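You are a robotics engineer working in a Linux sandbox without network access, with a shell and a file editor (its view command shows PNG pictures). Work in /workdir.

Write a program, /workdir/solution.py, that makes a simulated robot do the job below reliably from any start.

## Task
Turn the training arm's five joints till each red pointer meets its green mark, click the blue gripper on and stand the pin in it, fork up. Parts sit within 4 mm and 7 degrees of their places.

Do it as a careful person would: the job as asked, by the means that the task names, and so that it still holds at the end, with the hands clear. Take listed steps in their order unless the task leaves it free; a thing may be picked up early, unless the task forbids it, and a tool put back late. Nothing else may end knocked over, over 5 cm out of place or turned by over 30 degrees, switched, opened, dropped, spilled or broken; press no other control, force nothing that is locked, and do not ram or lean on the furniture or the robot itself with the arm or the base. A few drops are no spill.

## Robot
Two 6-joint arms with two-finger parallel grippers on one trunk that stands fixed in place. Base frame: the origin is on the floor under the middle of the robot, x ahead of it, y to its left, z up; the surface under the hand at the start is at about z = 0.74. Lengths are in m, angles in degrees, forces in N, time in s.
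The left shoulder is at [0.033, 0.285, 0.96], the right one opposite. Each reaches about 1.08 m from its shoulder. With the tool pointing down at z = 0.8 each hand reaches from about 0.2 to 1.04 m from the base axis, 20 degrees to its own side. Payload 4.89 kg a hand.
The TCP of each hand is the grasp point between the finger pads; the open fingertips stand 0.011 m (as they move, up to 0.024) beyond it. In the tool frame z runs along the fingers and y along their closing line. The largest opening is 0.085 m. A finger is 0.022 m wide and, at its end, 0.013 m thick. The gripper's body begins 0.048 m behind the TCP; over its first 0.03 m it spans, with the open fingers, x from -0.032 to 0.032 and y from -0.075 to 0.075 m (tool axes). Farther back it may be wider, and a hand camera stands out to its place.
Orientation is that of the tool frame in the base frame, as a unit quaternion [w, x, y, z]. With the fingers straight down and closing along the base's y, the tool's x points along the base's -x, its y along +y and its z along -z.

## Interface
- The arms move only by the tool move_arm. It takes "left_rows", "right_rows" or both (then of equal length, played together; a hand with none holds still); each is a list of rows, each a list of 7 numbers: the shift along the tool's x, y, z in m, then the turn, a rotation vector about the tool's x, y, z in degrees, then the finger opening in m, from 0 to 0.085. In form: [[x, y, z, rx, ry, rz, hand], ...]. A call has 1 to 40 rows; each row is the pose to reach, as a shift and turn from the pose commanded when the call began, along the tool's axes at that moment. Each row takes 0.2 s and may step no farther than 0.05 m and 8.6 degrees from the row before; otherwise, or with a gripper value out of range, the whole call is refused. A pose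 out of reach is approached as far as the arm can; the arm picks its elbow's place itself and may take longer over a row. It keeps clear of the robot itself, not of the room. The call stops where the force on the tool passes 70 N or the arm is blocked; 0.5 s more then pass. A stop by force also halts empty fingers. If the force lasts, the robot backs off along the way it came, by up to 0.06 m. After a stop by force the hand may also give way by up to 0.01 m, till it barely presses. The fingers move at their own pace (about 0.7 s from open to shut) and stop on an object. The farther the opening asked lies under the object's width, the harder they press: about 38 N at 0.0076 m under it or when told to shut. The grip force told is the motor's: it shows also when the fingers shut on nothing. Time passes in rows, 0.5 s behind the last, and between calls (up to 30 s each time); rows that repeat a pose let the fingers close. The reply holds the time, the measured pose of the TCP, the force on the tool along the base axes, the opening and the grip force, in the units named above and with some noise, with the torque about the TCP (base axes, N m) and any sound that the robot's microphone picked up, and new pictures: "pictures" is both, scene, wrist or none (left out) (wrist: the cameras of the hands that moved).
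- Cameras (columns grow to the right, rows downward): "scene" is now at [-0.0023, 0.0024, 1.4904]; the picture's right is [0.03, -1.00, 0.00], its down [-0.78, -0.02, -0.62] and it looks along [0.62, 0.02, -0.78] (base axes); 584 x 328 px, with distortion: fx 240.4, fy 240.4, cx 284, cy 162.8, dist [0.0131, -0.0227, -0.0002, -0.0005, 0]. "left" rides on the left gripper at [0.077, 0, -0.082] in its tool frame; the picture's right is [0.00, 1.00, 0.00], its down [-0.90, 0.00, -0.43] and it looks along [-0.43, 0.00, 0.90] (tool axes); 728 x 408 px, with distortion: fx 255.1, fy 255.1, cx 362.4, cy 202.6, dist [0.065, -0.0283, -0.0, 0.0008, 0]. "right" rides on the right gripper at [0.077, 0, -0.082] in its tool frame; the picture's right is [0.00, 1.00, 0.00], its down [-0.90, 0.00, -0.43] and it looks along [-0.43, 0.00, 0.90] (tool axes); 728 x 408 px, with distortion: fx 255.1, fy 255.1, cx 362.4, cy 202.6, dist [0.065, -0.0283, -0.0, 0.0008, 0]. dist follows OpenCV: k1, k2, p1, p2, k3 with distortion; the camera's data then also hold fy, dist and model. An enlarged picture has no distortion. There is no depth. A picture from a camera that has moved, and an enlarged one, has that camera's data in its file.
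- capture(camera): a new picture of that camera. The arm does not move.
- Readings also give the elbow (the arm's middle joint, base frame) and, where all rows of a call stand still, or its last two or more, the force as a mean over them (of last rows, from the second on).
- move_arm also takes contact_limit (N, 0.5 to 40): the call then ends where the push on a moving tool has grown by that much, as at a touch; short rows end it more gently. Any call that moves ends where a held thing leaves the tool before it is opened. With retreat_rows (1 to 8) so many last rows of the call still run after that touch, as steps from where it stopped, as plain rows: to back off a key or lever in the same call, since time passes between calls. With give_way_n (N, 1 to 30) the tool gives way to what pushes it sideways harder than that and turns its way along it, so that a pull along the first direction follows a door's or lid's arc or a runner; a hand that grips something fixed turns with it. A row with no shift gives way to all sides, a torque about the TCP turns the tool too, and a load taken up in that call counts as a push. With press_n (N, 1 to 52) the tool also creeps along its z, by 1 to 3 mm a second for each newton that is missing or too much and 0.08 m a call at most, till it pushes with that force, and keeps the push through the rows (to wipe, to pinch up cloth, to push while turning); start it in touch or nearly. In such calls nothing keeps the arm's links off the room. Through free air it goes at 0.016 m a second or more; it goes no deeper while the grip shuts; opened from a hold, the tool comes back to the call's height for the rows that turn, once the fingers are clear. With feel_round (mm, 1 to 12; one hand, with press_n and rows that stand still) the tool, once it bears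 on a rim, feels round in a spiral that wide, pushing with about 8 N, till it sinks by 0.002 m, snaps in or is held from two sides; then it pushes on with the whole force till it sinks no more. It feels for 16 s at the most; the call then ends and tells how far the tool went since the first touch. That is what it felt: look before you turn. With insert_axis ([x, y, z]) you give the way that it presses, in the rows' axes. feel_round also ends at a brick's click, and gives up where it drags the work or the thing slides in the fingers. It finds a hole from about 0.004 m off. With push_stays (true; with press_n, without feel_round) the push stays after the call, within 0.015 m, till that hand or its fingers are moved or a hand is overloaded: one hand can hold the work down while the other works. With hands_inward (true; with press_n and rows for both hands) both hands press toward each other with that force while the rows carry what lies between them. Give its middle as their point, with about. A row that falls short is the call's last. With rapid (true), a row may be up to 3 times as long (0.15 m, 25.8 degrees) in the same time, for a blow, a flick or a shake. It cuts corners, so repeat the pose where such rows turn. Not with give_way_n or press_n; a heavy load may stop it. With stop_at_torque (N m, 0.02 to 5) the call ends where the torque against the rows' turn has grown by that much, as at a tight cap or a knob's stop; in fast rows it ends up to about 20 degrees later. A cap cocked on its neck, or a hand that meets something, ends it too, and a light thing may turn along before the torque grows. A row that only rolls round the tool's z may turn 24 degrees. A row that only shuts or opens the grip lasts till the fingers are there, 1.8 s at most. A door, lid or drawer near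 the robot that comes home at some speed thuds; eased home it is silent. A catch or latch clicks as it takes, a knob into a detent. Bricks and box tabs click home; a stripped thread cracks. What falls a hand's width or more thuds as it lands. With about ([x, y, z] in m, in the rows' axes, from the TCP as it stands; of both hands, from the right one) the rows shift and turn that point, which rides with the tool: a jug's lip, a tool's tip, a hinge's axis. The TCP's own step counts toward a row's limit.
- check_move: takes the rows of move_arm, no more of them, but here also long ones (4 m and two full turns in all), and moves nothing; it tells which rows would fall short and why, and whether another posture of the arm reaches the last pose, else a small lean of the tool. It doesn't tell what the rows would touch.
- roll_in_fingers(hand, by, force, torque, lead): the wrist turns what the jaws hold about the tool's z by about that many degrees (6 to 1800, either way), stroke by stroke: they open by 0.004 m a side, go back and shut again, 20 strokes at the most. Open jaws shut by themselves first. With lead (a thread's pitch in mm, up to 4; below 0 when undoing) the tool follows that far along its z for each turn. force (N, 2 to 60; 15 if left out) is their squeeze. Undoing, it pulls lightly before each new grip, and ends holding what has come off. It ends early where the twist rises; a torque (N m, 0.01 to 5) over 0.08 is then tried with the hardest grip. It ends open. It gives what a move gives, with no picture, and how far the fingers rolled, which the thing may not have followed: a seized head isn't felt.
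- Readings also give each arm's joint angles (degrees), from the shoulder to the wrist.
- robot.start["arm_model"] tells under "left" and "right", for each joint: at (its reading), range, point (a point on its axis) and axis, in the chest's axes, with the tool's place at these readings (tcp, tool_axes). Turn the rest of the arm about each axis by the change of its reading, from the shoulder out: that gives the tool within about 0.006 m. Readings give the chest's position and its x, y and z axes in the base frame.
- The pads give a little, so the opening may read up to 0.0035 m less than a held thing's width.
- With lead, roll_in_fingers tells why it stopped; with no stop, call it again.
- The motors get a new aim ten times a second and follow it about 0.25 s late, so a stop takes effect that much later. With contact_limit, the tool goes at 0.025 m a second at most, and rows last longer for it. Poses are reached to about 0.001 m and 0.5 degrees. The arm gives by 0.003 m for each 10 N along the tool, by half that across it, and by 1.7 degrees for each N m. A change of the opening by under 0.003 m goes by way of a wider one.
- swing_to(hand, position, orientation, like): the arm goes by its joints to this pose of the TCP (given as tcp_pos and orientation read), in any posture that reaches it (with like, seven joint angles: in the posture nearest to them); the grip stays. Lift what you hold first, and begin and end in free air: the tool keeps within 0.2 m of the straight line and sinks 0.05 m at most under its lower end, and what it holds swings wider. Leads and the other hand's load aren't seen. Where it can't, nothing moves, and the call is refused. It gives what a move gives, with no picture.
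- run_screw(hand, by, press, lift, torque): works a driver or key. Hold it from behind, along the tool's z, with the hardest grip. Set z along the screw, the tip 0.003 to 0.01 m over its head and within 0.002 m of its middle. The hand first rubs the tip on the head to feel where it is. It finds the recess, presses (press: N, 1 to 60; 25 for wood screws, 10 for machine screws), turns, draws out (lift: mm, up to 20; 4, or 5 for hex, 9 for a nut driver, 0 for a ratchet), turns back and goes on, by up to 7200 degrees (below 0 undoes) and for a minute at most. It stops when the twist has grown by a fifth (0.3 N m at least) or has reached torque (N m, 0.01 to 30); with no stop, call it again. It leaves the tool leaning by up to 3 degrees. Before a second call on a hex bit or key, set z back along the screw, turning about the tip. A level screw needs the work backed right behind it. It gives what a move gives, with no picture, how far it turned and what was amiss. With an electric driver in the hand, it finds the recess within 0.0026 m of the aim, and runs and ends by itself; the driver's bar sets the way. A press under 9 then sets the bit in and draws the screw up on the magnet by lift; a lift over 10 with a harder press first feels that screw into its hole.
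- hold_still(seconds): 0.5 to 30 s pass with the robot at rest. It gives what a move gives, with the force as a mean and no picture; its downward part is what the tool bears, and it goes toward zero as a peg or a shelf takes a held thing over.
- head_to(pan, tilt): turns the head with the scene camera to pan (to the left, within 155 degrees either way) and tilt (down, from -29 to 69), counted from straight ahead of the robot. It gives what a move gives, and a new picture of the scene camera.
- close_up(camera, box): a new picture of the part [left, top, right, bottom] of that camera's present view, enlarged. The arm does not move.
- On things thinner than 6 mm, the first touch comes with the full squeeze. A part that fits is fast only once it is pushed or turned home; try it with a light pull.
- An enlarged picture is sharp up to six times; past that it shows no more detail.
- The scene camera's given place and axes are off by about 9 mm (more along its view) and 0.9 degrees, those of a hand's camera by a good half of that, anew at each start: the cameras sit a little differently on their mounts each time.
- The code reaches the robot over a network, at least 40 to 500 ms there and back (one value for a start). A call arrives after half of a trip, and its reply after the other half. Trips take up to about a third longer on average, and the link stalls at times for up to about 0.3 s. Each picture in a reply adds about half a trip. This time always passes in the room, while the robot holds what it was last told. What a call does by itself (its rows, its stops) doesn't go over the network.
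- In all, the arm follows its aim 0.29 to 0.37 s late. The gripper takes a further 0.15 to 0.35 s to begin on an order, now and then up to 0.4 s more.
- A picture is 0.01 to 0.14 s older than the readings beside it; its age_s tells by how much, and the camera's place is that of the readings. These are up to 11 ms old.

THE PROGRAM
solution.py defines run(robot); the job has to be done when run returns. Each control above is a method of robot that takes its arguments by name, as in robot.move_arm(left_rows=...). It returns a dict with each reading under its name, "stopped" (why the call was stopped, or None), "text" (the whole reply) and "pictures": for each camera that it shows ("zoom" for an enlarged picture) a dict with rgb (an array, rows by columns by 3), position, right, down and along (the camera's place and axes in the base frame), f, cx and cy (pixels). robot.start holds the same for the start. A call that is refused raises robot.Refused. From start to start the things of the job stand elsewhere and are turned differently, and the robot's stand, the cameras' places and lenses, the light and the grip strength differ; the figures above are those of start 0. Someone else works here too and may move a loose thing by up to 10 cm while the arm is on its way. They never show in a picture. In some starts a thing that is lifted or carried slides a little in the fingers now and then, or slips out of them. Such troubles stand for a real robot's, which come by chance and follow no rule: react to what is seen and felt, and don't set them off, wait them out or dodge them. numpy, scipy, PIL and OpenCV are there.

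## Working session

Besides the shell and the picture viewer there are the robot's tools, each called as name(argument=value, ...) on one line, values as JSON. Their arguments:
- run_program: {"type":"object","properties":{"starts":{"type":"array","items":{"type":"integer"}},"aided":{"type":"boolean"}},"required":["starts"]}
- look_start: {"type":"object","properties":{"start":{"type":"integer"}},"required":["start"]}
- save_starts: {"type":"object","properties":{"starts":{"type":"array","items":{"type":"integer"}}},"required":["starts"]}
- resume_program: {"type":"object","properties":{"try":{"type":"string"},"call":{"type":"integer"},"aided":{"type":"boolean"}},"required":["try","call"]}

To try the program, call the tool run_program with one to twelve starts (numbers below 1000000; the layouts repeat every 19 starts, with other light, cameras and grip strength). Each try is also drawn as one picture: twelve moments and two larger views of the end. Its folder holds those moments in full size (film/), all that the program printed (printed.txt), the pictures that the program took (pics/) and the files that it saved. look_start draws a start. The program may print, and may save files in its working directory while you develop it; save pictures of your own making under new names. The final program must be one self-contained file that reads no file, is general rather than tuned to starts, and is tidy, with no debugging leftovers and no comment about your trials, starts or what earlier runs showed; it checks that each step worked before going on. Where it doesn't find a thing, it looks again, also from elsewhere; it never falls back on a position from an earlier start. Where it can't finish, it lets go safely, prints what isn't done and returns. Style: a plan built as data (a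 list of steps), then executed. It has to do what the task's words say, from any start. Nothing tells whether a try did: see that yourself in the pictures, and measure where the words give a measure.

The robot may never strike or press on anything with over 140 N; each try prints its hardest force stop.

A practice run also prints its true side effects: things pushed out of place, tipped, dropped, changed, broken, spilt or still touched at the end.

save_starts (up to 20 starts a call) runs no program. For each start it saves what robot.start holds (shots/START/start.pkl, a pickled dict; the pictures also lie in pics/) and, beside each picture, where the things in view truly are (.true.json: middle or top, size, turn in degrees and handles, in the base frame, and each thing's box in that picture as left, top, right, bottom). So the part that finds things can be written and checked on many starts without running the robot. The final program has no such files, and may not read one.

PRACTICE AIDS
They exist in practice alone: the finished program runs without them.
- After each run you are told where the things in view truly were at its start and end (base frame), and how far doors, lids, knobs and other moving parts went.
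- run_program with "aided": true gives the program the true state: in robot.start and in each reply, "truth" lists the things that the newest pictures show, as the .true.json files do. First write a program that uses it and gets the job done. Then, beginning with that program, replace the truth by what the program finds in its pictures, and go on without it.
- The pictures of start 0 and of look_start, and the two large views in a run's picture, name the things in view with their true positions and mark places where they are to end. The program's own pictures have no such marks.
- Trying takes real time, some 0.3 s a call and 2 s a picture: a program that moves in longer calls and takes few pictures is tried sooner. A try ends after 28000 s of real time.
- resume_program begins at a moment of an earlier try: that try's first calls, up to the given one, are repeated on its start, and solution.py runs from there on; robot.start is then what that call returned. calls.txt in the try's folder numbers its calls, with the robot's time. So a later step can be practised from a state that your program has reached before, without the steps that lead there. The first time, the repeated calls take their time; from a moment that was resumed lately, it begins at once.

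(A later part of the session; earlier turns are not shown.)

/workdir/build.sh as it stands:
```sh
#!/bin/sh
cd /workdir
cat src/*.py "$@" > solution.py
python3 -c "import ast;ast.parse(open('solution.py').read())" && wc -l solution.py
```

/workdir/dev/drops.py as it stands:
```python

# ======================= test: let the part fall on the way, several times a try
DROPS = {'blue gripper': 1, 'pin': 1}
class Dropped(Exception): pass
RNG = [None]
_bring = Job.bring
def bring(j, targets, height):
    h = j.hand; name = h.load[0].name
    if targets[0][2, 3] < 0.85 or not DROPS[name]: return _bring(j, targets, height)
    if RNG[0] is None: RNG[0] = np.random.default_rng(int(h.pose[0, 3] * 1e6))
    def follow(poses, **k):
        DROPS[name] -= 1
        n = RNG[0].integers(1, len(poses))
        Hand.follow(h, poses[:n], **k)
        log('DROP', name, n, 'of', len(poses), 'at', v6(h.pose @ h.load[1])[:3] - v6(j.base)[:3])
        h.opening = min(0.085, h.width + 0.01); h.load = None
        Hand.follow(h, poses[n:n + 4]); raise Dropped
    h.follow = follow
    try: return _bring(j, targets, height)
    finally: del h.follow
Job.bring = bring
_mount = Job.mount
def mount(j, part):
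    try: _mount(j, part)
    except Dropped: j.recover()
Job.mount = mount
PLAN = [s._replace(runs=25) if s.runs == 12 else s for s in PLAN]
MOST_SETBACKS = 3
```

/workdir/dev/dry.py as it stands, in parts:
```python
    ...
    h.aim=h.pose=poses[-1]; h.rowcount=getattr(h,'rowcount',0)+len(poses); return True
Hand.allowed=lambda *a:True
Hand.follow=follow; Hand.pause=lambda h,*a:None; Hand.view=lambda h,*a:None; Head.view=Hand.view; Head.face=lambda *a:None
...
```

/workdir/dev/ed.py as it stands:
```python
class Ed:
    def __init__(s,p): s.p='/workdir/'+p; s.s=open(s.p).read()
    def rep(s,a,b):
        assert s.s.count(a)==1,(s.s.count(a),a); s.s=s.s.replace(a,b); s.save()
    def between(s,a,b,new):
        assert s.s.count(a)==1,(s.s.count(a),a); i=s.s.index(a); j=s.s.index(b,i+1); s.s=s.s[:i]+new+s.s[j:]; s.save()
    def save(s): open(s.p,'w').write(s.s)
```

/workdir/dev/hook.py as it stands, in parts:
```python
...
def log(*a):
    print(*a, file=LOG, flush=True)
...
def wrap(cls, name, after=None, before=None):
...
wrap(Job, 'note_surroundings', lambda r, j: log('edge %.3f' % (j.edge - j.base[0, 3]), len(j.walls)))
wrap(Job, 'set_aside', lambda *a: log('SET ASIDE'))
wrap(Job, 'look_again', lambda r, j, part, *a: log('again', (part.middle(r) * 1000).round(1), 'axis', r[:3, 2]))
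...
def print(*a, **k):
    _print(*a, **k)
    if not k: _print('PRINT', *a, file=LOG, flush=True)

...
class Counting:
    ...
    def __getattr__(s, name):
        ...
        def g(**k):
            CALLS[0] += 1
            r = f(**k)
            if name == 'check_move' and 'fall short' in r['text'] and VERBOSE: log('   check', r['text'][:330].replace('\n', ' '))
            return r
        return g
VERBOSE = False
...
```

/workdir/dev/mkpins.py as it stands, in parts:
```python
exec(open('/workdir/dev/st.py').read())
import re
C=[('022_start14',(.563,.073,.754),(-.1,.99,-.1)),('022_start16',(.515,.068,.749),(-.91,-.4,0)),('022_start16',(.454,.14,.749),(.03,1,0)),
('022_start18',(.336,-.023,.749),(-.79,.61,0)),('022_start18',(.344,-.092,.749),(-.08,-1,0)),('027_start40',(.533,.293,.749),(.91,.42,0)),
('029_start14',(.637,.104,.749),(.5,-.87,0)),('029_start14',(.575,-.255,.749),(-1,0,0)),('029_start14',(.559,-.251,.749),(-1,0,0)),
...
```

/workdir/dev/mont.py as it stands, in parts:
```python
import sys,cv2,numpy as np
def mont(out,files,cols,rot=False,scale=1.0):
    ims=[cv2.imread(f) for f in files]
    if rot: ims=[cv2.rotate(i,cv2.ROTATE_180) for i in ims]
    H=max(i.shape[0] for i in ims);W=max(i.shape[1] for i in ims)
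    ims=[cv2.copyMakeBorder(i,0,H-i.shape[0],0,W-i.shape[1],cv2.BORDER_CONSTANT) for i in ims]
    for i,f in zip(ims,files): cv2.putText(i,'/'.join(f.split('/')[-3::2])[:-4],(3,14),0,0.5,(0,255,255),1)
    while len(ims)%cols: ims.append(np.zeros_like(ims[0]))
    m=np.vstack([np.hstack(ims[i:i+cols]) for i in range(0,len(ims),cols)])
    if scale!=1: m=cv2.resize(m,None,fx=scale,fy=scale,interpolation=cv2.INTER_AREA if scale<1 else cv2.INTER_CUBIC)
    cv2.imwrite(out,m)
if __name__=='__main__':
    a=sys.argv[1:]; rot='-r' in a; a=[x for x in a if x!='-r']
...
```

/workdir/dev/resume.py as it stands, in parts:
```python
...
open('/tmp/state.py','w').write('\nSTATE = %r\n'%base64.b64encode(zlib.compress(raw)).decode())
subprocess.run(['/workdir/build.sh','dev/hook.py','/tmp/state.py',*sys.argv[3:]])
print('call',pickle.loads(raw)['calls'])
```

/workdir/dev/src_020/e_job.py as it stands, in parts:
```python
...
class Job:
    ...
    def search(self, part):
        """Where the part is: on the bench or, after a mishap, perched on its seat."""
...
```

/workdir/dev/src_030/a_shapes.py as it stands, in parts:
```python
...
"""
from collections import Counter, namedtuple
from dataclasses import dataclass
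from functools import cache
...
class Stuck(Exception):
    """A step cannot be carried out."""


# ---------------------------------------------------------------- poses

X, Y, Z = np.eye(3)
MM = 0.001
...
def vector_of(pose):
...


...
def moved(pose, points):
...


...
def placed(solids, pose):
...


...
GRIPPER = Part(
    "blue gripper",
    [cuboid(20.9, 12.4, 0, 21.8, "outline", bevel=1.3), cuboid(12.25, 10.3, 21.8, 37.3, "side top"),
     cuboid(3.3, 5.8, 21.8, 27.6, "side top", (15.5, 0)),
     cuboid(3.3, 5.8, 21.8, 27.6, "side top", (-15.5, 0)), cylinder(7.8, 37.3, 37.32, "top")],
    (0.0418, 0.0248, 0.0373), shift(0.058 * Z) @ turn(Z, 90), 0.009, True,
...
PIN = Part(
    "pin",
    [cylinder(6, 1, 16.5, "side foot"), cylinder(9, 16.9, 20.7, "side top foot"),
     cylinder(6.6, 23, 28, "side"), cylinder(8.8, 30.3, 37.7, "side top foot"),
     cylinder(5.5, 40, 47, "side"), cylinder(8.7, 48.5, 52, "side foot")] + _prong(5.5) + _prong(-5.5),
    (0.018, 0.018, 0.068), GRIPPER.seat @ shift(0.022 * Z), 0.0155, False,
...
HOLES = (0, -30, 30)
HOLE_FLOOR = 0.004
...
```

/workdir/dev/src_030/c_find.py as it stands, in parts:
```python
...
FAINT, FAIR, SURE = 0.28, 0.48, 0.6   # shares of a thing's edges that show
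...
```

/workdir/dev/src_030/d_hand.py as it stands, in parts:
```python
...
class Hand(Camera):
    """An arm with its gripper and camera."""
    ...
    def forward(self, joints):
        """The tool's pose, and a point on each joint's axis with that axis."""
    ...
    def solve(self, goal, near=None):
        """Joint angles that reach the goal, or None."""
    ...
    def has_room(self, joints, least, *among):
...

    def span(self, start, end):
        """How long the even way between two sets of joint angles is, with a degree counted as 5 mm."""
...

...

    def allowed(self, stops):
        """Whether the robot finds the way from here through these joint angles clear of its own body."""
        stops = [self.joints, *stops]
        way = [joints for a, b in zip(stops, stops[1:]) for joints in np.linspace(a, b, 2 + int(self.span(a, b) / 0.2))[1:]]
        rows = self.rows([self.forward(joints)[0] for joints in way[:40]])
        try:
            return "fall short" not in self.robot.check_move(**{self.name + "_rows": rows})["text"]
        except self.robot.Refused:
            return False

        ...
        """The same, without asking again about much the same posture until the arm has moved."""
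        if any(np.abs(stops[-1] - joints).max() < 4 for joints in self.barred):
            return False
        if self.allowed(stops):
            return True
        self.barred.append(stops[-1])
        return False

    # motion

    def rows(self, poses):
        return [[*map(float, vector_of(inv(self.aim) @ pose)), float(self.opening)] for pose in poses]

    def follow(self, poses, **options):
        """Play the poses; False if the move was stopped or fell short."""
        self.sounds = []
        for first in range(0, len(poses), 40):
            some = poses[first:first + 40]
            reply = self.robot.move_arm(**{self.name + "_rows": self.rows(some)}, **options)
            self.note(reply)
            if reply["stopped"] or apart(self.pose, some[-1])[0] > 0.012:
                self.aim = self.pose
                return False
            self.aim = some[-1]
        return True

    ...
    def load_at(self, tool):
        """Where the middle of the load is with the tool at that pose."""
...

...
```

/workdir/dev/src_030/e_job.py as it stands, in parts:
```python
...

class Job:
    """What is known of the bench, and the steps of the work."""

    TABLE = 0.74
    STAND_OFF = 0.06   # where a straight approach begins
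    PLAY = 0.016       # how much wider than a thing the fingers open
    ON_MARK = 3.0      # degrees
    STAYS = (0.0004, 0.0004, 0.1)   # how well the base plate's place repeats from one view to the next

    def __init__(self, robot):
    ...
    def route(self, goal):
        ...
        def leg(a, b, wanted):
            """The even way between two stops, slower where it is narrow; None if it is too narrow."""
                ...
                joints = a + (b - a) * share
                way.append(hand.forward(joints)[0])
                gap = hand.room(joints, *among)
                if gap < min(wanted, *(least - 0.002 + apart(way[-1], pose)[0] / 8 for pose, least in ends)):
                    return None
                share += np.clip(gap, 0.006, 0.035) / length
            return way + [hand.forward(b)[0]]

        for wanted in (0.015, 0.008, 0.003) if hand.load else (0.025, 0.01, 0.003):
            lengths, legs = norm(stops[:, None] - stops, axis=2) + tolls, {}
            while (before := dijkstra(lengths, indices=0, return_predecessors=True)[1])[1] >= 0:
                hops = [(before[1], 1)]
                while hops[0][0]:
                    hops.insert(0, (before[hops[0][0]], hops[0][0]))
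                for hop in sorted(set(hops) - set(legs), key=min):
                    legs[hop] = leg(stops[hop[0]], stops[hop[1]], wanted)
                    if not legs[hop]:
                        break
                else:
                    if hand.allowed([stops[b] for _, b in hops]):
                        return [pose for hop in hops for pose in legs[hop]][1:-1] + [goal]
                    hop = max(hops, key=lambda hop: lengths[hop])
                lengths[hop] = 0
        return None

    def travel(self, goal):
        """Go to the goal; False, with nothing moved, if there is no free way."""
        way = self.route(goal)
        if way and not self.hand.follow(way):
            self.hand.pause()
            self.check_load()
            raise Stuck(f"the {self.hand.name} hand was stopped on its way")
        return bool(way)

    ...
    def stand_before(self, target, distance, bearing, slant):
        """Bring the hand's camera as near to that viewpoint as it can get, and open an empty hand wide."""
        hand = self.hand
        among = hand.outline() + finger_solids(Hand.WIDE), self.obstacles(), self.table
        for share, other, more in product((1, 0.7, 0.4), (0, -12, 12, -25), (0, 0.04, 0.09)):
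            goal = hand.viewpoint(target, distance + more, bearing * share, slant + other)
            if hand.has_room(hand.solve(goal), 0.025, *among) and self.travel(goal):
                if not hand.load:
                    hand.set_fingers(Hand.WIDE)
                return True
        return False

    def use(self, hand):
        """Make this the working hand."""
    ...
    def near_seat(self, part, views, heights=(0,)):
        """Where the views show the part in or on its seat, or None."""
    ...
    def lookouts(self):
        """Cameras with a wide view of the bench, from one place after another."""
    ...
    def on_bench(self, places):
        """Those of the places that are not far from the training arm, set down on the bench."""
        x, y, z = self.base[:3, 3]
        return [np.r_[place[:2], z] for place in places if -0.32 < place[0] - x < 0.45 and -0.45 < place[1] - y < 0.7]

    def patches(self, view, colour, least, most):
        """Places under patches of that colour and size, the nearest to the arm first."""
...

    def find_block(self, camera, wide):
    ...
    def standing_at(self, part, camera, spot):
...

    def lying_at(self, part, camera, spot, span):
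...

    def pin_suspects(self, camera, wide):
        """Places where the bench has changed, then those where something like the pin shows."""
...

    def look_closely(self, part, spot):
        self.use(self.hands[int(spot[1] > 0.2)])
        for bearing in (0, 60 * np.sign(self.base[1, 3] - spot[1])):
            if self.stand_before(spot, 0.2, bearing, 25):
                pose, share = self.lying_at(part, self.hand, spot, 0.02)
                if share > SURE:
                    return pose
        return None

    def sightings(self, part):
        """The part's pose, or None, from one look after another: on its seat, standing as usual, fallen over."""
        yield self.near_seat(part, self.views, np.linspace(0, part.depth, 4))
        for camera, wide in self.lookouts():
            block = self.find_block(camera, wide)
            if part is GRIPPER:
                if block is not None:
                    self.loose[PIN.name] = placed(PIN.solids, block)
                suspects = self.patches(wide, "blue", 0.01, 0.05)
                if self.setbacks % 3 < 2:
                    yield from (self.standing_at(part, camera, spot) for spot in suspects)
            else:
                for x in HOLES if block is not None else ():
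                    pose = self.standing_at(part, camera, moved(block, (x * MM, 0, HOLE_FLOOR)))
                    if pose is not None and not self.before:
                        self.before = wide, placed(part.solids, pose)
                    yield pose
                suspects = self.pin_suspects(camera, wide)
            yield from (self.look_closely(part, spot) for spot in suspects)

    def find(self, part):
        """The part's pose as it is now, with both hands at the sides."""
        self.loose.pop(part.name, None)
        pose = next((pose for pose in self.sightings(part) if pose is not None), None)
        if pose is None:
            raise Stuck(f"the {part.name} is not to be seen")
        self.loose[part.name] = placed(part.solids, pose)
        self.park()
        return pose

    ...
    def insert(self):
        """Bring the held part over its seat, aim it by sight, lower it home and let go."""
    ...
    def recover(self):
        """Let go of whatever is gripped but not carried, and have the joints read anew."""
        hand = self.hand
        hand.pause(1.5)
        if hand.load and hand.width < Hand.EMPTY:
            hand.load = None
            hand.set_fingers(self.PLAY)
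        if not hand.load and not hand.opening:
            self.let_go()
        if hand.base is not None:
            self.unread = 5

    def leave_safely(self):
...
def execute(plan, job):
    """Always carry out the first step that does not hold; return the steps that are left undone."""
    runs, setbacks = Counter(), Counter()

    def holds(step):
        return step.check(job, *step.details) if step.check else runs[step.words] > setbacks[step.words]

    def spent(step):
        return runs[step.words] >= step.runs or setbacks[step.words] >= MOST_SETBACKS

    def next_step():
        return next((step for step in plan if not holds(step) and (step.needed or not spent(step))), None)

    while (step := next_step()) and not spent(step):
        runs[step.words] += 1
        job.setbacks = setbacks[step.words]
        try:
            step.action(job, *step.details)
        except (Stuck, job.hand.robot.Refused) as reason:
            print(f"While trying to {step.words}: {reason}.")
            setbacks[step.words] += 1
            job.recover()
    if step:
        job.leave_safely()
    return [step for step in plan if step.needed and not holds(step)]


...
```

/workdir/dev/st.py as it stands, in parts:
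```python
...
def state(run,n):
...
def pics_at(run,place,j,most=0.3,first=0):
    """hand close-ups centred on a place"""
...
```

```bash
cd /workdir && sed -n '455,486p' runs/032_start1009/calls.txt | tr '\n' ';' | cut -c1-900; echo; grep -vE '^(match|   felt|changes)' runs/032_start1009/log.txt | sed -n '11,36p' | tr '\n' ';' | cut -c1-1500; echo; ls runs/032_start1009/film; python3 dev/mont.py /tmp/a.png 2 -s0.8 runs/032_start1009/ov_031.jpg runs/032_start1009/ov_033.jpg runs/032_start1009/ov_034.jpg runs/032_start1009/ov_035.jpg
```

```text
455 779.2 s move_arm;456 780.3 s hold_still;457 780.4 s close_up;458 783.3 s hold_still;459 784.8 s move_arm;460 786.3 s move_arm;461 787.8 s move_arm;462 789.3 s move_arm;463 790.8 s move_arm;464 792.3 s move_arm;465 793.8 s move_arm;466 795.2 s move_arm;467 796.7 s move_arm;468 798.2 s move_arm;469 799.7 s move_arm;470 801.2 s move_arm;471 802.7 s move_arm;472 804.2 s move_arm;473 805.7 s move_arm;474 807.2 s move_arm;475 808.7 s move_arm;476 810.2 s move_arm;477 811.7 s move_arm;478 813.2 s move_arm;479 814.7 s move_arm;480 816.2 s move_arm;481 817.7 s move_arm;482 819.0 s move_arm;483 821.2 s move_arm;484 822.6 s check_move;485 828.1 s move_arm;486 830.0 s move_arm;

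sight held [-0.21  0.12  0.15 -0.02  0.01 -0.31] support 0.79 w 0.0168 33;      seat [ 0.91  0.03 -0.  ];   at [-0.8  0.9 17.4] F [ 0.   0.7 -0.2];   at [ 0.4 -0.1 17. ] F [-0.5  0.  -0.8];   at [ 0.7 -0.1 15.8] F [ 0.   0.  -1.7];   at [-0.6 -0.2 14.2] F [-0.7  0.2 -0.7];   at [-0.7 -0.2 14.3] F [-0.4  0.3 -0.7];   at [ 0.7  0.8 12.4] F [ 0.   0.  -1.3];   at [-0.2  0.9 11.1] F [ 0.   0.7 -0.3];   at [-0.7 -0.7 10.9] F [ 0.2 -0.3 -0.8];   at [ 0.4 -0.7 10. ] F [ 0.6  0.  -1.4];   at [-0.2  0.6  8.5] F [-0.5  0.1 -0.6];   at [-0.2  0.6  8.5] F [ 0.1 -0.1 -1. ];   at [ 0.4 -0.4  6.8] F [-0.6 -0.1  0.1];   at [0.6 0.  5.4] F [-0.7 -0.1 -0.5];   at [0.4 0.4 5.5] F [ 0.7  0.4 -0.9];   at [-0.7 -0.2  4. ] F [ 0.   0.1 -0.1];   at [0.4 0.1 2.6] F [-0.2 -0.5 -2.2];   at [-0.7 -0.4  1.7] F [-0.7 -0.3 -1.4];   at [ 0.4 -0.4  1.6] F [ 0.1  0.6 -0.3];   at [-0.5  1.2  1.4] F [1.  0.7 0.8];   at [ 0.4 -0.3  0.3] F [-0.3  0.3 -1.1];   at [ 0.4 -0.3  0.3] F [-0.6 -0.6 -0.5];   at [ 0.4 -0.3  0.3] F [ 0.2 -0.9 -0.7];   at [ 0.2  0.  -1. ] F [ 0.  -0.2 -0.3];   heard ['heard: thud'];

00_0s.png
01_53s.png
02_102s.png
03_147s.png
04_230s.png
05_356s.png
06_558s.png
07_733s.png
08_903s.png
09_1013s.png
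10_1206s.png
11_1460s.png
```

View /tmp/a.png

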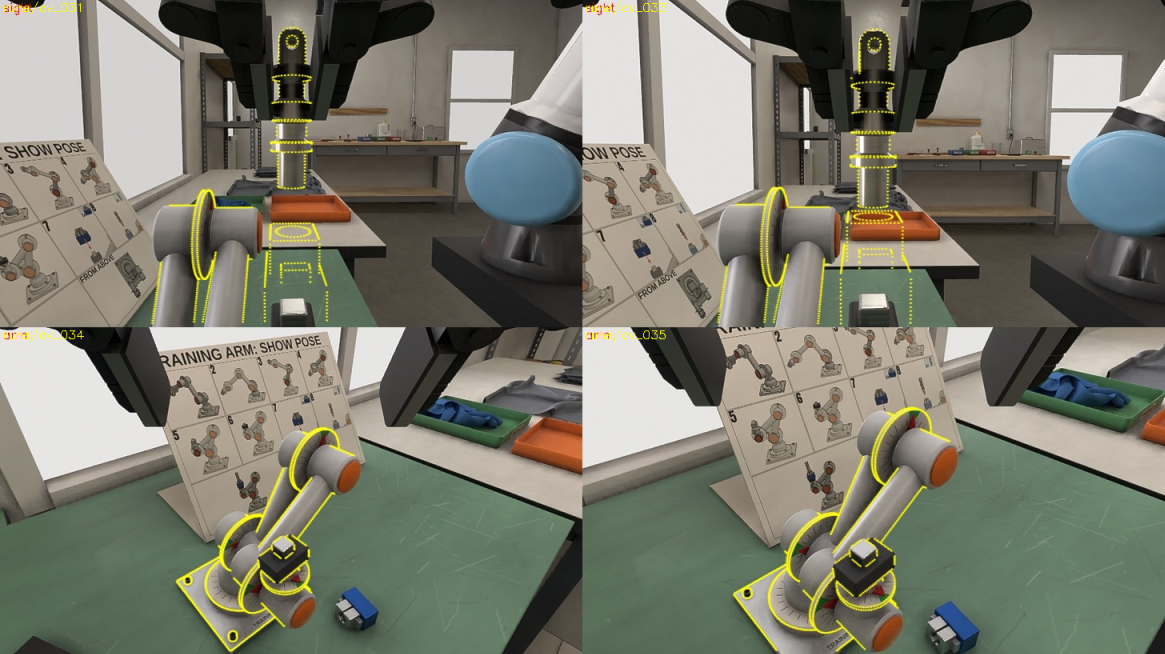

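```bash
cd /workdir && python3 dev/mont.py /tmp/a.png 2 -s0.9 runs/032_start1009/film/06_558s.png runs/032_start1009/film/07_733s.png; ls runs/031_start1009/film | tr '\n' ' '
```

```text
00_0s.png 01_32s.png 02_81s.png 03_122s.png 04_178s.png 05_255s.png 06_376s.png 07_508s.png 08_598s.png 09_698s.png 10_858s.png 11_972s.png 
```

View /tmp/a.png

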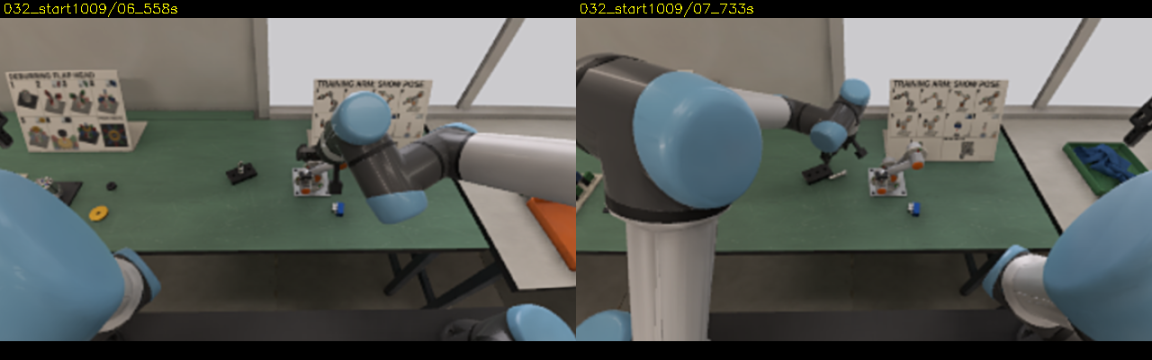

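```bash
cd /workdir && export OMP_NUM_THREADS=1 && python3 - <<'EOF'
exec(open('/workdir/dev/ed.py').read())
e=Ed('src/d_hand.py')
e.between('    def rows(self, poses):','    def follow(self','''    def rows(self, poses):
        """The poses as rows from the present aim, with a turn counted on past half a circle."""
        rows, last = [], np.zeros(3)
        for pose in poses:
            offset, rotation = np.split(vector_of(inv(self.aim) @ pose), 2)
            other_way = rotation * (1 - 360 / (norm(rotation) + 1e-9))
            last = other_way if norm(other_way - last) < norm(rotation - last) and norm(rotation) > 20 else rotation
            rows.append([*map(float, (*offset, *last, self.opening))])
        return rows

''')
e.rep('''        way = [joints for a, b in zip(stops, stops[1:]) for joints in np.linspace(a, b, 2 + int(self.span(a, b) / 0.2))[1:]]
''','''        way = np.vstack([np.linspace(a, b, 2 + int(self.span(a, b) / 0.12))[1:] for a, b in zip(stops, stops[1:])])
''')
EOF
grep -E '^(==|match|PRINT)' runs/031_start1020/log.txt | sed -n '/== 19/,/== 20/p' | awk '$1!="match" || ($2==5 && $(NF-1)>0.2)' | cut -c1-100 | head -40; python3 - <<'EOF'
exec(open('/workdir/dev/st.py').read())
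j=state('031_start1020',21)
f=pics_at('031_start1020',np.array([0.576,-0.127,0.76]),j,0.3,100); print(len(f),f[:12])
EOF
```

```text
== 19 click the blue gripper on t 480.6 cpu 56 call 238
match 5 15 [ 577.62 -132.16  738.8     0.      0.     60.79] 0.28 23
match 5 15 [ 860.5  -340.8   738.8     0.      0.    155.71] 0.31 24
match 5 15 [ 257.26 -366.37  738.8     0.      0.     46.56] 0.23 25
match 5 30 [ 236.49 -325.69  738.8     0.      0.    -89.81] 0.22 31
match 5 60 [ 244.65 -347.94  759.5   -73.89   66.19   73.89] 0.30 33
match 5 30 [ 242.92 -332.95  776.1   126.18  128.37    0.  ] 0.30 34
match 5 60 [241.56 363.79 751.    90.    -0.25  -0.25] 0.32 40
match 5 60 [239.3  368.97 759.5   69.47  69.16 -69.47] 0.23 41
match 5 30 [ 264.87  367.34  776.1   126.98 -127.58   -0.  ] 0.34 42
match 5 15 [ 581.71 -131.51  739.89    0.      0.    132.31] 0.29 45
match 5 15 [ 864.67 -343.82  739.89    0.      0.    155.47] 0.27 47
match 5 30 [ 259.77 -387.68  777.19  126.81 -127.75   -0.  ] 0.25 51
match 5 60 [ 255.04 -363.21  760.59  -73.89   66.19   73.89] 0.22 54
match 5 30 [ 237.3  -371.1   777.19   69.5  -166.04   -0.  ] 0.24 55
match 5 15 [ 583.22 -139.82  738.8     0.      0.    155.06] 0.33 58
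match 5 15 [258.05 349.49 738.8    0.     0.    44.99] 0.21 59
match 5 60 [243.11 348.39 751.    90.    -0.07  -0.07] 0.31 65
match 5 60 [246.49 336.99 759.5   76.41  64.39 -76.41] 0.24 66
match 5 30 [ 265.4   351.66  776.1   127.22 -127.34   -0.  ] 0.34 67
match 5 15 [ 585.75 -127.09  739.89    0.      0.     63.21] 0.45 75
match 5 15 [ 918.83 -338.22  739.89    0.      0.     86.51] 0.40 77
match 5 15 [ 584.88 -131.31  738.8     0.      0.     72.47] 0.32 82
match 5 15 [ 585.64 -122.16  738.8     0.      0.    143.49] 0.30 85
match 5 15 [ 816.49 -438.44  738.8     0.      0.    132.51] 0.27 86
PRINT While trying to click the blue gripper on: the blue gripper is not to be seen.
== 20 read the joints t 735.7 cpu 148 call 357
0 []
```

```bash
cd /workdir && grep -E '^(match)' runs/031_start1020/log.txt | sed -n '12,24p' | cut -c1-100; R=runs/031_start1020; python3 dev/mont.py /tmp/a.png 3 -s0.65 $R/ov_023.jpg $R/ov_026.jpg $R/ov_029.jpg $R/ov_045.jpg $R/ov_075.jpg $R/ov_082.jpg
```

```text
match 5 15 [ 257.26 -366.37  738.8     0.      0.     46.56] 0.23 25
match 5 15 [258.79 374.04 738.8    0.     0.   133.96] 0.20 26
match 5 30 [ 260.99 -385.93  738.8     0.      0.     98.06] 0.09 27
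match 5 60 [ 238.03 -379.41  751.     69.46   69.     69.  ] 0.14 28
match 5 60 [ 261.12 -368.27  759.5    86.53   56.23  -86.53] 0.11 29
match 5 30 [ 257.63 -376.45  776.1   126.95 -127.61   -0.  ] 0.19 30
match 5 30 [ 236.49 -325.69  738.8     0.      0.    -89.81] 0.22 31
match 5 60 [ 247.17 -350.85  751.      7.54 -123.68 -123.68] 0.17 32
match 5 60 [ 244.65 -347.94  759.5   -73.89   66.19   73.89] 0.30 33
match 5 30 [ 242.92 -332.95  776.1   126.18  128.37    0.  ] 0.30 34
match 5 30 [260.18 362.88 738.8   -0.    -0.   -91.03] 0.07 35
match 5 60 [265.54 398.53 751.    89.97  -2.57  -2.57] 0.12 36
match 5 60 [234.85 384.98 759.5    0.08  90.    -0.08] 0.07 37
```

View /tmp/a.png

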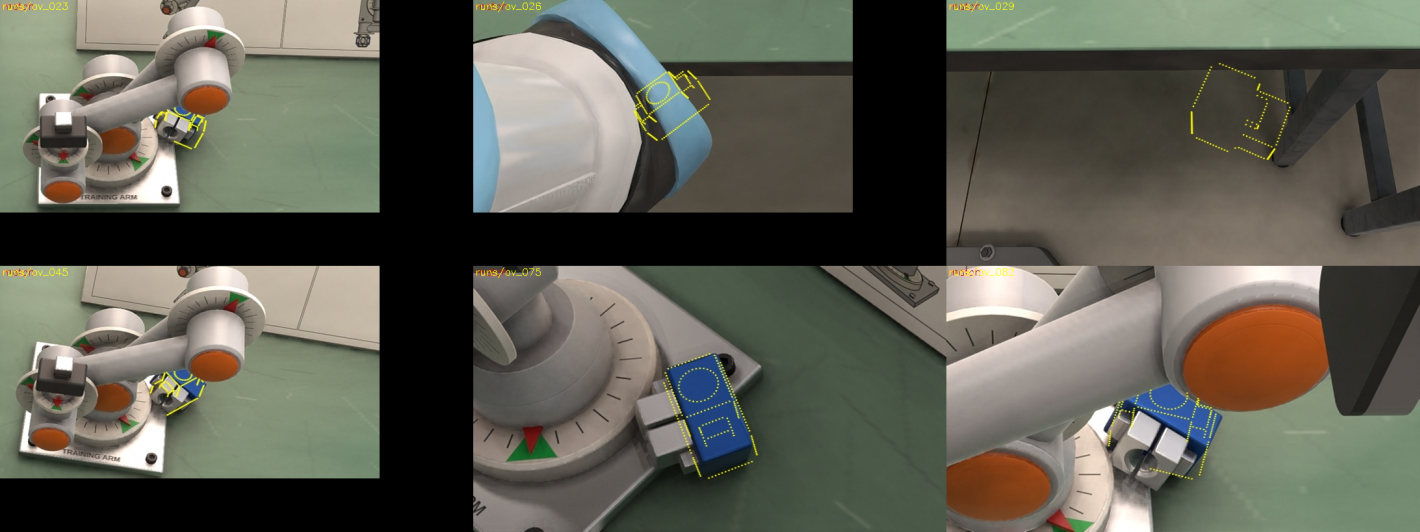

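```bash
cd /workdir && export OMP_NUM_THREADS=1 && python3 - <<'EOF'
exec(open('/workdir/dev/ed.py').read())
e=Ed('src/a_shapes.py')
e.rep('from collections import Counter, namedtuple\n','import re\nfrom collections import Counter, namedtuple\n')
e.rep('''    """A step cannot be carried out."""
''','''    """A step cannot be carried out."""


class Lost(Stuck):
    """A part does not show from anywhere."""
''')
e=Ed('src/d_hand.py')
e.between('    def allowed(self, stops):','    # motion','''    def first_missed(self, stops):
        """The index of the first of these joint angles that the robot would not get to, one after the other,
        clear of its own body; None if it would get to all."""
        way = [(index, self.forward(joints)[0]) for index, (a, b) in enumerate(zip([self.joints, *stops], stops))
               for joints in np.linspace(a, b, 2 + int(self.span(a, b) / 0.12))[1:]][:40]
        try:
            reply = self.robot.check_move(**{self.name + "_rows": self.rows(pose for _, pose in way)})
        except self.robot.Refused:
            return 0
        short = re.search(r"fall short\\D*(\\d+)", reply["text"])
        return way[min(int(short[1]), len(way)) - 1][0] if short else None

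    def may_reach(self, stops):
        """Whether it would get to all, without asking again about much the same posture until the arm has moved."""
        if any(np.abs(stops[-1] - joints).max() < 4 for joints in self.barred):
            return False
        if self.first_missed(stops) is None:
            return True
        self.barred.append(stops[-1])
        return False

''')
e=Ed('src/e_job.py')
e.between('        for wanted in (0.015, 0.008, 0.003) if hand.load','    def travel(self, goal):','''        for wanted in (0.015, 0.008, 0.003) if hand.load else (0.025, 0.01, 0.003):
            lengths, legs, refusals = norm(stops[:, None] - stops, axis=2) + tolls, {}, 0
            while refusals < 8 and (hops := shortest_way(lengths)):
                for hop in sorted(set(hops) - set(legs), key=min):
                    legs[hop] = leg(stops[hop[0]], stops[hop[1]], wanted)
                    if not legs[hop]:
                        lengths[hop] = 0
                        break
                else:
                    missed = hand.first_missed([stops[b] for _, b in hops])
                    if missed is None:
                        return [pose for hop in hops for pose in legs[hop]][1:-1] + [goal]
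                    a, b = hops[missed]
                    lengths[a if b == 1 else slice(None), b] = 0
                    refusals += 1
        return None

''')
e.rep('''class Job:
''','''def shortest_way(lengths):
    """The hops of the shortest way from stop 0 to stop 1, if there is one; a length of 0 bars a hop."""
    before, hops, stop = dijkstra(lengths, indices=0, return_predecessors=True)[1], [], 1
    while before[stop] >= 0:
        hops.insert(0, (before[stop], stop))
        stop = before[stop]
    return hops


class Job:
''')
e.rep('''            if hand.has_room(hand.solve(goal), 0.025, *among) and self.travel(goal):
''','''            joints = hand.solve(goal)
            if hand.has_room(joints, 0.025, *among) and hand.may_reach([joints]) and self.travel(goal):
''')
e.rep('''        return [np.r_[place[:2], z] for place in places if -0.32 < place[0] - x < 0.45 and -0.45 < place[1] - y < 0.7]
''','''        return [np.r_[place[:2], z] for place in places
                if self.edge - 0.015 < place[0] < x + 0.45 and -0.45 < place[1] - y < 0.7]
''')
e.between('    def look_closely(self, part, spot):','    def find(self, part):','''    def look_closely(self, part, spot):
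        """The part's pose near the spot, or None, from two of the places round it that a hand can get to."""
        self.use(self.hands[int(spot[1] > 0.2)])
        side = np.sign(self.base[1, 3] - spot[1])
        looks = (self.lying_at(part, self.hand, spot, 0.02)
                 for bearing, slant, distance in ((0, 25, 0.2), (60, 25, 0.2), (70, 50, 0.2), (-50, 25, 0.2), (40, 20, 0.33))
                 if self.stand_before(spot, distance, side * bearing, slant))
        return next((pose for pose, share in islice(looks, 2) if share > SURE), None)

    def sightings(self, part):
        """The part's pose, or None, from one look after another: on its seat, standing as usual, fallen over."""
        yield self.near_seat(part, self.views, np.linspace(0, part.depth, 4))
        for camera, wide in self.lookouts():
            block = self.find_block(camera, wide)
            if part is GRIPPER:
                if block is not None:
                    self.loose[PIN.name] = placed(PIN.solids, block)
                suspects = self.patches(wide, "blue", 0.01, 0.05)
                if self.setbacks % 3 < 2:
                    yield from (self.standing_at(part, camera, spot) for spot in suspects)
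                for spot in suspects if camera is self.hand else ():
                    pose, share = self.lying_at(part, camera, spot, 0.02)
                    yield pose if share > SURE else None
            else:
                for x in HOLES if block is not None else ():
                    pose = self.standing_at(part, camera, moved(block, (x * MM, 0, HOLE_FLOOR)))
                    if pose is not None and not self.before:
                        self.before = wide, placed(part.solids, pose)
                    yield pose
                suspects = self.pin_suspects(camera, wide)
            yield from (self.look_closely(part, spot) for spot in suspects)

''')
e.rep('raise Stuck(f"the {part.name} is not to be seen")','raise Lost(f"the {part.name} is not to be seen")')
e.rep('''        """Let go of whatever is gripped but not carried, and have the joints read anew."""''','''        """Let go of whatever is gripped but not carried; with the hand empty, have the joints read anew."""''')
e.rep('''        if hand.base is not None:
            self.unread = 5
''','''        if hand.base is not None and not hand.load:
            self.unread = 5
''')
e.rep('''            setbacks[step.words] += 1
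''','''            setbacks[step.words] += 4 if isinstance(reason, Lost) else 1
''')
e=Ed('dev/hook.py')
e.rep("wrap(Job, 'set_aside',","""def routed(r, j, goal):
    if r and j.hand.load and len(r) > 6:
        P = np.array([j.hand.load_at(p) for p in r])
        log('route', j.hand.name, len(r), 'rows', (P[:, 2] > 0.89).sum(), 'high; top %.2f, to edge %.2f, length %.2f' % (P[:, 2].max() - j.table, P[:, 0].min() - j.edge, norm(np.diff(P, axis=0), axis=1).sum()))
wrap(Job, 'route', routed)
wrap(Hand, 'first_missed', lambda r, h, stops: r is None or log('   missed', h.name, r, len(stops), h.joints.round(), stops[r].round(), WHY[0]))
WHY = ['']
wrap(Job, 'set_aside',""")
e.rep("            if name == 'check_move' and 'fall short' in r['text'] and VERBOSE: log('   check', r['text'][:330].replace('\\n', ' '))\n","            if name == 'check_move': WHY[0] = r['text'][26:150].replace('\\n', ' ')\n")
EOF
sed -i 's/^Hand.allowed=lambda \*a:True/Hand.first_missed=lambda *a:None/' dev/dry.py dev/st.py; grep -n "allowed" dev/*.py src/*.py | head; ./build.sh; timeout 300 python3 dev/dry.py 5 8 | cut -c1-250; cat dev/drydrop.py
```

```text
1808 solution.py
5 True r7/24 r30/24 r30/24 r30/34 r30/34 r0/21 r30/42 [50 rows, 37 high, z0.33 x-0.12] >30| l0/18 [19 rows, 10 high, z0.30 x-0.14] >0| rows 987 45s
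8 True r0/24 r30/24 r30/24 r30/34 r30/34 r0/21 r15/42 [19 rows, 9 high, z0.25 x-0.17] >15| NOVIEW(0.27, 20, 8) l0/18 [23 rows, 10 high, z0.30 x-0.12] >0| rows 931 25s
import sys
src=open('dev/dry.py').read().split("if __name__")[0]
exec(src)
MOST_SETBACKS=1
def drop(seed):
    rng=np.random.default_rng(seed); n=seed%19; part=(PIN,GRIPPER)[seed//19%2]
    j,t=fakejob(n); j.angles=MARKS.copy()
    a=np.array(t['sample clevis pin' if part is PIN else 'blue gripper']['centre'][:2]); b=j.flange()[:2,3]
    cloud=np.vstack([surface(j.arm()),surface(placed(BLOCK,shift((*t['sample clevis pin']['centre'][:2],0.7393))@turn(Z,t['sample clevis pin']['yaw']-24)))])
    while True:
        p=a+(b-a)*rng.uniform(0,1)+rng.normal(0,0.04,2)
        k=1 if part is PIN else rng.integers(1,4)
        pose=shift((*p,0.7393))@turn(Z,rng.uniform(0,360))@part.rests[k]
        if part is PIN: pose=pose@turn(Z,rng.uniform(0,180))
        s=surface(placed(part.solids,pose))
        if norm(s[:,None]-cloud[cloud[:,2]<0.8],axis=2).min()>0.004: break
    r=dry(n,joints=False,**(dict(pp=pose,mounted=[GRIPPER]) if part is PIN else dict(gp=pose)))
    print(seed,n,part.name,k,(pose[:2,3]-j.base[:2,3]).round(2),'axis',pose[:3,2].round(1),r[0],r[1][:420],flush=True)
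for s in sys.argv[1:]: drop(int(s))
```

```bash
cd /workdir && python3 - <<'EOF'
exec(open('/workdir/dev/ed.py').read())
e=Ed('dev/drops.py')
e.rep("        Hand.follow(h, poses[:n], **k)\n","        if not Hand.follow(h, poses[:n], **k): return False\n")
e.rep("MOST_SETBACKS = 3","MOST_SETBACKS = 4")
EOF
./build.sh dev/hook.py
```

```text
1954 solution.py
```

run_program(starts=[40,41,1007,1009,1012,1023], aided=true)

```text
start 40: the program ran to its end; ended at 523 s after 332 calls; force stops 0; side effects: none; picture: runs/033_start40/film.png
truly, at the start (base frame, m): sample clevis pin middle [0.642, 0.145, 0.778], turned -37.0 degrees; blue gripper middle [0.555, 0.006, 0.759], turned -12.0 degrees; training arm upper link middle [0.597, -0.059, 0.888], turned to 60.0 degrees (shut 60.0, open 0.0); training arm turret middle [0.604, -0.109, 0.807], turned to -45.0 degrees (shut -45.0, open 0.0); training arm flange middle [0.667, 0.121, 0.854], turned to 90.0 degrees (shut 90.0, open 0.0); training arm wrist middle [0.64, 0.096, 0.875], turned to 120.0 degrees (shut 120.0, open 0.0); training arm forearm middle [0.627, 0.028, 0.908], turned to -60.0 degrees (shut -60.0, open 0.0); leaflet middle [0.805, -0.328, 0.873], turned -90.0 degrees; black pin block middle [0.642, 0.145, 0.749], turned -61.0 degrees; gold cover disc middle [0.475, 0.6, 0.744], turned -90.0 degrees
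truly, at the end (base frame, m): sample clevis pin middle [0.485, -0.066, 0.993], turned -90.0 degrees; blue gripper middle [0.485, -0.066, 0.955], turned 90.0 degrees; gold cover disc middle [0.475, 0.6, 0.744], turned -90.0 degrees
truly, parts that move: training arm upper link turns from 60 (shut) to 0 (open) degrees: 60 at the start, -0.1 to 60.3 on the way, 0 at the end; training arm turret turns from -45 (shut) to 0 (open) degrees: -45 at the start, -45 to 1 on the way, 0.2 at the end; training arm flange turns from 90 (shut) to 0 (open) degrees: 90 at the start, -0.4 to 90.1 on the way, -0.1 at the end; training arm wrist turns from 120 (shut) to 0 (open) degrees: 120 at the start, -0.3 to 120.1 on the way, 0.2 at the end; training arm forearm turns from -60 (shut) to 0 (open) degrees: -60 at the start, -60.1 to 0.3 on the way, 0.3 at the end
Done: the pointers are on their marks, the gripper is on and the pin stands in it.

start 41: the program ran to its end; ended at 1250 s after 1101 calls; force stops 0; side effects: none; picture: runs/033_start41/film.png
truly, at the start (base frame, m): sample clevis pin middle [0.499, 0.07, 0.778], turned -75.0 degrees; blue gripper middle [0.495, -0.258, 0.759], turned 154.0 degrees; training arm wrist middle [0.59, 0.096, 0.875], turned to 120.0 degrees (shut 120.0, open 0.0); training arm flange middle [0.617, 0.122, 0.854], turned to 90.0 degrees (shut 90.0, open 0.0); training arm forearm middle [0.577, 0.028, 0.908], turned to -60.0 degrees (shut -60.0, open 0.0); training arm upper link middle [0.547, -0.059, 0.888], turned to 60.0 degrees (shut 60.0, open 0.0); black pin block middle [0.499, 0.07, 0.749], turned -99.0 degrees; training arm turret middle [0.554, -0.109, 0.807], turned to -45.0 degrees (shut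 -45.0, open 0.0); leaflet middle [0.764, -0.329, 0.873], turned -82.0 degrees
truly, at the end (base frame, m): sample clevis pin middle [0.435, -0.065, 0.992], turned -88.0 degrees; blue gripper middle [0.435, -0.066, 0.954], turned -90.0 degrees; gold cover disc middle [0.425, 0.6, 0.744], turned -90.0 degrees
truly, parts that move: training arm wrist turns from 120 (shut) to 0 (open) degrees: 120 at the start, -0.2 to 120.2 on the way, 0.1 at the end; training arm flange turns from 90 (shut) to 0 (open) degrees: 90 at the start, 0 to 90.7 on the way, 0 at the end; training arm forearm turns from -60 (shut) to 0 (open) degrees: -60 at the start, -60 to 0.9 on the way, 0.9 at the end; training arm upper link turns from 60 (shut) to 0 (open) degrees: 60 at the start, -0.5 to 60.2 on the way, -0.1 at the end; training arm turret turns from -45 (shut) to 0 (open) degrees: -45 at the start, -45 to 1.1 on the way, -0 at the end
While trying to click the blue gripper on: the blue gripper slipped out of the fingers.
Done: the pointers are on their marks, the gripper is on and the pin stands in it.

start 1007: the program ran to its end; ended at 563 s after 334 calls; force stops 0; side effects: none; picture: runs/033_start1007/film.png
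truly, at the start (base frame, m): sample clevis pin middle [0.475, 0.222, 0.778], turned -94.0 degrees; blue gripper middle [0.586, -0.254, 0.759], turned -133.0 degrees; training arm forearm middle [0.677, 0.128, 0.908], turned to -60.0 degrees (shut -60.0, open 0.0); training arm wrist middle [0.69, 0.196, 0.875], turned to 120.0 degrees (shut 120.0, open 0.0); training arm flange middle [0.717, 0.221, 0.854], turned to 90.0 degrees (shut 90.0, open 0.0); training arm upper link middle [0.647, 0.041, 0.888], turned to 60.0 degrees (shut 60.0, open 0.0); training arm turret middle [0.654, -0.009, 0.807], turned to -45.0 degrees (shut -45.0, open 0.0); black pin block middle [0.475, 0.222, 0.749], turned -118.0 degrees; leaflet middle [0.872, -0.298, 0.873], turned -79.0 degrees
truly, at the end (base frame, m): sample clevis pin middle [0.535, 0.035, 0.993], turned -90.0 degrees; blue gripper middle [0.535, 0.035, 0.955], turned 90.0 degrees
truly, parts that move: training arm forearm turns from -60 (shut) to 0 (open) degrees: -60 at the start, -60 to 0.4 on the way, 0.4 at the end; training arm wrist turns from 120 (shut) to 0 (open) degrees: 120 at the start, -0 to 120.2 on the way, 0.3 at the end; training arm flange turns from 90 (shut) to 0 (open) degrees: 90 at the start, 0.1 to 90.6 on the way, 0.2 at the end; training arm upper link turns from 60 (shut) to 0 (open) degrees: 60 at the start, -0.4 to 60.3 on the way, -0.1 at the end; training arm turret turns from -45 (shut) to 0 (open) degrees: -45 at the start, -45 to 1 on the way, -0.2 at the end
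Done: the pointers are on their marks, the gripper is on and the pin stands in it.

start 1009: the program ran to its end; ended at 562 s after 357 calls; force stops 0; side effects: none; picture: runs/033_start1009/film.png
truly, at the start (base frame, m): sample clevis pin middle [0.642, 0.145, 0.778], turned -37.0 degrees; blue gripper middle [0.555, 0.006, 0.759], turned -12.0 degrees; training arm upper link middle [0.597, -0.059, 0.888], turned to 60.0 degrees (shut 60.0, open 0.0); training arm turret middle [0.604, -0.109, 0.807], turned to -45.0 degrees (shut -45.0, open 0.0); training arm forearm middle [0.627, 0.028, 0.908], turned to -60.0 degrees (shut -60.0, open 0.0); training arm wrist middle [0.64, 0.096, 0.875], turned to 120.0 degrees (shut 120.0, open 0.0); training arm flange middle [0.667, 0.121, 0.854], turned to 90.0 degrees (shut 90.0, open 0.0); black pin block middle [0.642, 0.145, 0.749], turned -61.0 degrees; leaflet middle [0.805, -0.328, 0.873], turned -90.0 degrees
truly, at the end (base frame, m): sample clevis pin middle [0.486, -0.064, 0.992], turned -90.0 degrees; blue gripper middle [0.485, -0.065, 0.954], turned 89.0 degrees; gold cover disc middle [0.475, 0.6, 0.744], turned -90.0 degrees
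truly, parts that move: training arm upper link turns from 60 (shut) to 0 (open) degrees: 60 at the start, -0.4 to 60 on the way, -0.1 at the end; training arm turret turns from -45 (shut) to 0 (open) degrees: -45 at the start, -45.1 to 1 on the way, -0.5 at the end; training arm forearm turns from -60 (shut) to 0 (open) degrees: -60 at the start, -60 to 0.8 on the way, 0.8 at the end; training arm wrist turns from 120 (shut) to 0 (open) degrees: 120 at the start, -0.2 to 120.2 on the way, -0 at the end; training arm flange turns from 90 (shut) to 0 (open) degrees: 90 at the start, 0 to 90.1 on the way, 0 at the end
While trying to stand the pin in the gripper: the pin slid in the fingers.
Done: the pointers are on their marks, the gripper is on and the pin stands in it.

start 1012: the program ran to its end; ended at 2594 s after 1158 calls; force stops 1, the hardest at 70 N; side effects: none; picture: runs/033_start1012/film.png
truly, at the start (base frame, m): sample clevis pin middle [0.303, 0.033, 0.778], turned -40.0 degrees; blue gripper middle [0.413, -0.237, 0.759], turned -4.0 degrees; training arm forearm middle [0.477, 0.028, 0.908], turned to -60.0 degrees (shut -60.0, open 0.0); training arm wrist middle [0.49, 0.096, 0.875], turned to 120.0 degrees (shut 120.0, open 0.0); training arm flange middle [0.517, 0.122, 0.854], turned to 90.0 degrees (shut 90.0, open 0.0); training arm upper link middle [0.447, -0.059, 0.888], turned to 60.0 degrees (shut 60.0, open 0.0); leaflet middle [0.642, -0.393, 0.873], turned -103.0 degrees; training arm turret middle [0.454, -0.109, 0.807], turned to -45.0 degrees (shut -45.0, open 0.0); black pin block middle [0.303, 0.033, 0.749], turned -64.0 degrees
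truly, at the end (base frame, m): sample clevis pin middle [0.303, 0.033, 0.778], turned -40.0 degrees; blue gripper middle [0.49, -0.225, 0.759], turned -6.0 degrees
truly, parts that move: training arm forearm turns from -60 (shut) to 0 (open) degrees: -60 at the start, -60 to 0.3 on the way, 0.3 at the end; training arm wrist turns from 120 (shut) to 0 (open) degrees: 120 at the start, -0.4 to 120.2 on the way, -0.3 at the end; training arm flange turns from 90 (shut) to 0 (open) degrees: 90 at the start, 0.5 to 90.5 on the way, 0.7 at the end; training arm upper link turns from 60 (shut) to 0 (open) degrees: 60 at the start, -0.1 to 60.1 on the way, -0.1 at the end; training arm turret turns from -45 (shut) to 0 (open) degrees: -45 at the start, -45 to 1 on the way, -0.6 at the end
While trying to click the blue gripper on: the blue gripper is no longer where it was.
While trying to click the blue gripper on: the right hand has no free way.
While trying to click the blue gripper on: the right hand has no free way.
While trying to click the blue gripper on: the right hand was stopped on its way.
While trying to read the joints: the right hand was stopped on its way.
While trying to click the blue gripper on: the right hand has no free way.
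While trying to click the blue gripper on: the right hand has no free way.
While trying to click the blue gripper on: the right hand has no free way.
While trying to click the blue gripper on: the right hand has no free way.
While trying to click the blue gripper on: the right hand has no free way.
While trying to click the blue gripper on: the right hand has no free way.
Not done: click the blue gripper on; stand the pin in the gripper.

start 1023: the program ran to its end; ended at 616 s after 340 calls; force stops 0; side effects: none; picture: runs/033_start1023/film.png
truly, at the start (base frame, m): sample clevis pin middle [0.566, 0.211, 0.778], turned -42.0 degrees; blue gripper middle [0.371, -0.135, 0.759], turned 110.0 degrees; training arm wrist middle [0.59, 0.146, 0.875], turned to 120.0 degrees (shut 120.0, open 0.0); training arm flange middle [0.617, 0.171, 0.854], turned to 90.0 degrees (shut 90.0, open 0.0); leaflet middle [0.734, -0.22, 0.873], turned -111.0 degrees; training arm forearm middle [0.577, 0.078, 0.908], turned to -60.0 degrees (shut -60.0, open 0.0); black pin block middle [0.566, 0.211, 0.749], turned -66.0 degrees; training arm turret middle [0.554, -0.059, 0.807], turned to -45.0 degrees (shut -45.0, open 0.0); training arm upper link middle [0.547, -0.009, 0.888], turned to 60.0 degrees (shut 60.0, open 0.0)
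truly, at the end (base frame, m): sample clevis pin middle [0.434, -0.017, 0.992], turned -90.0 degrees; blue gripper middle [0.435, -0.018, 0.955], turned -90.0 degrees; gold cover disc middle [0.425, 0.65, 0.744], turned -90.0 degrees
truly, parts that move: training arm wrist turns from 120 (shut) to 0 (open) degrees: 120 at the start, -0.4 to 120.2 on the way, -0.4 at the end; training arm flange turns from 90 (shut) to 0 (open) degrees: 90 at the start, -0.1 to 90.3 on the way, -0 at the end; training arm forearm turns from -60 (shut) to 0 (open) degrees: -60 at the start, -60 to 0.7 on the way, 0.7 at the end; training arm turret turns from -45 (shut) to 0 (open) degrees: -45 at the start, -45 to 1.1 on the way, 0.5 at the end; training arm upper link turns from 60 (shut) to 0 (open) degrees: 60 at the start, -0.2 to 60.2 on the way, -0.1 at the end
Done: the pointers are on their marks, the gripper is on and the pin stands in it.
```

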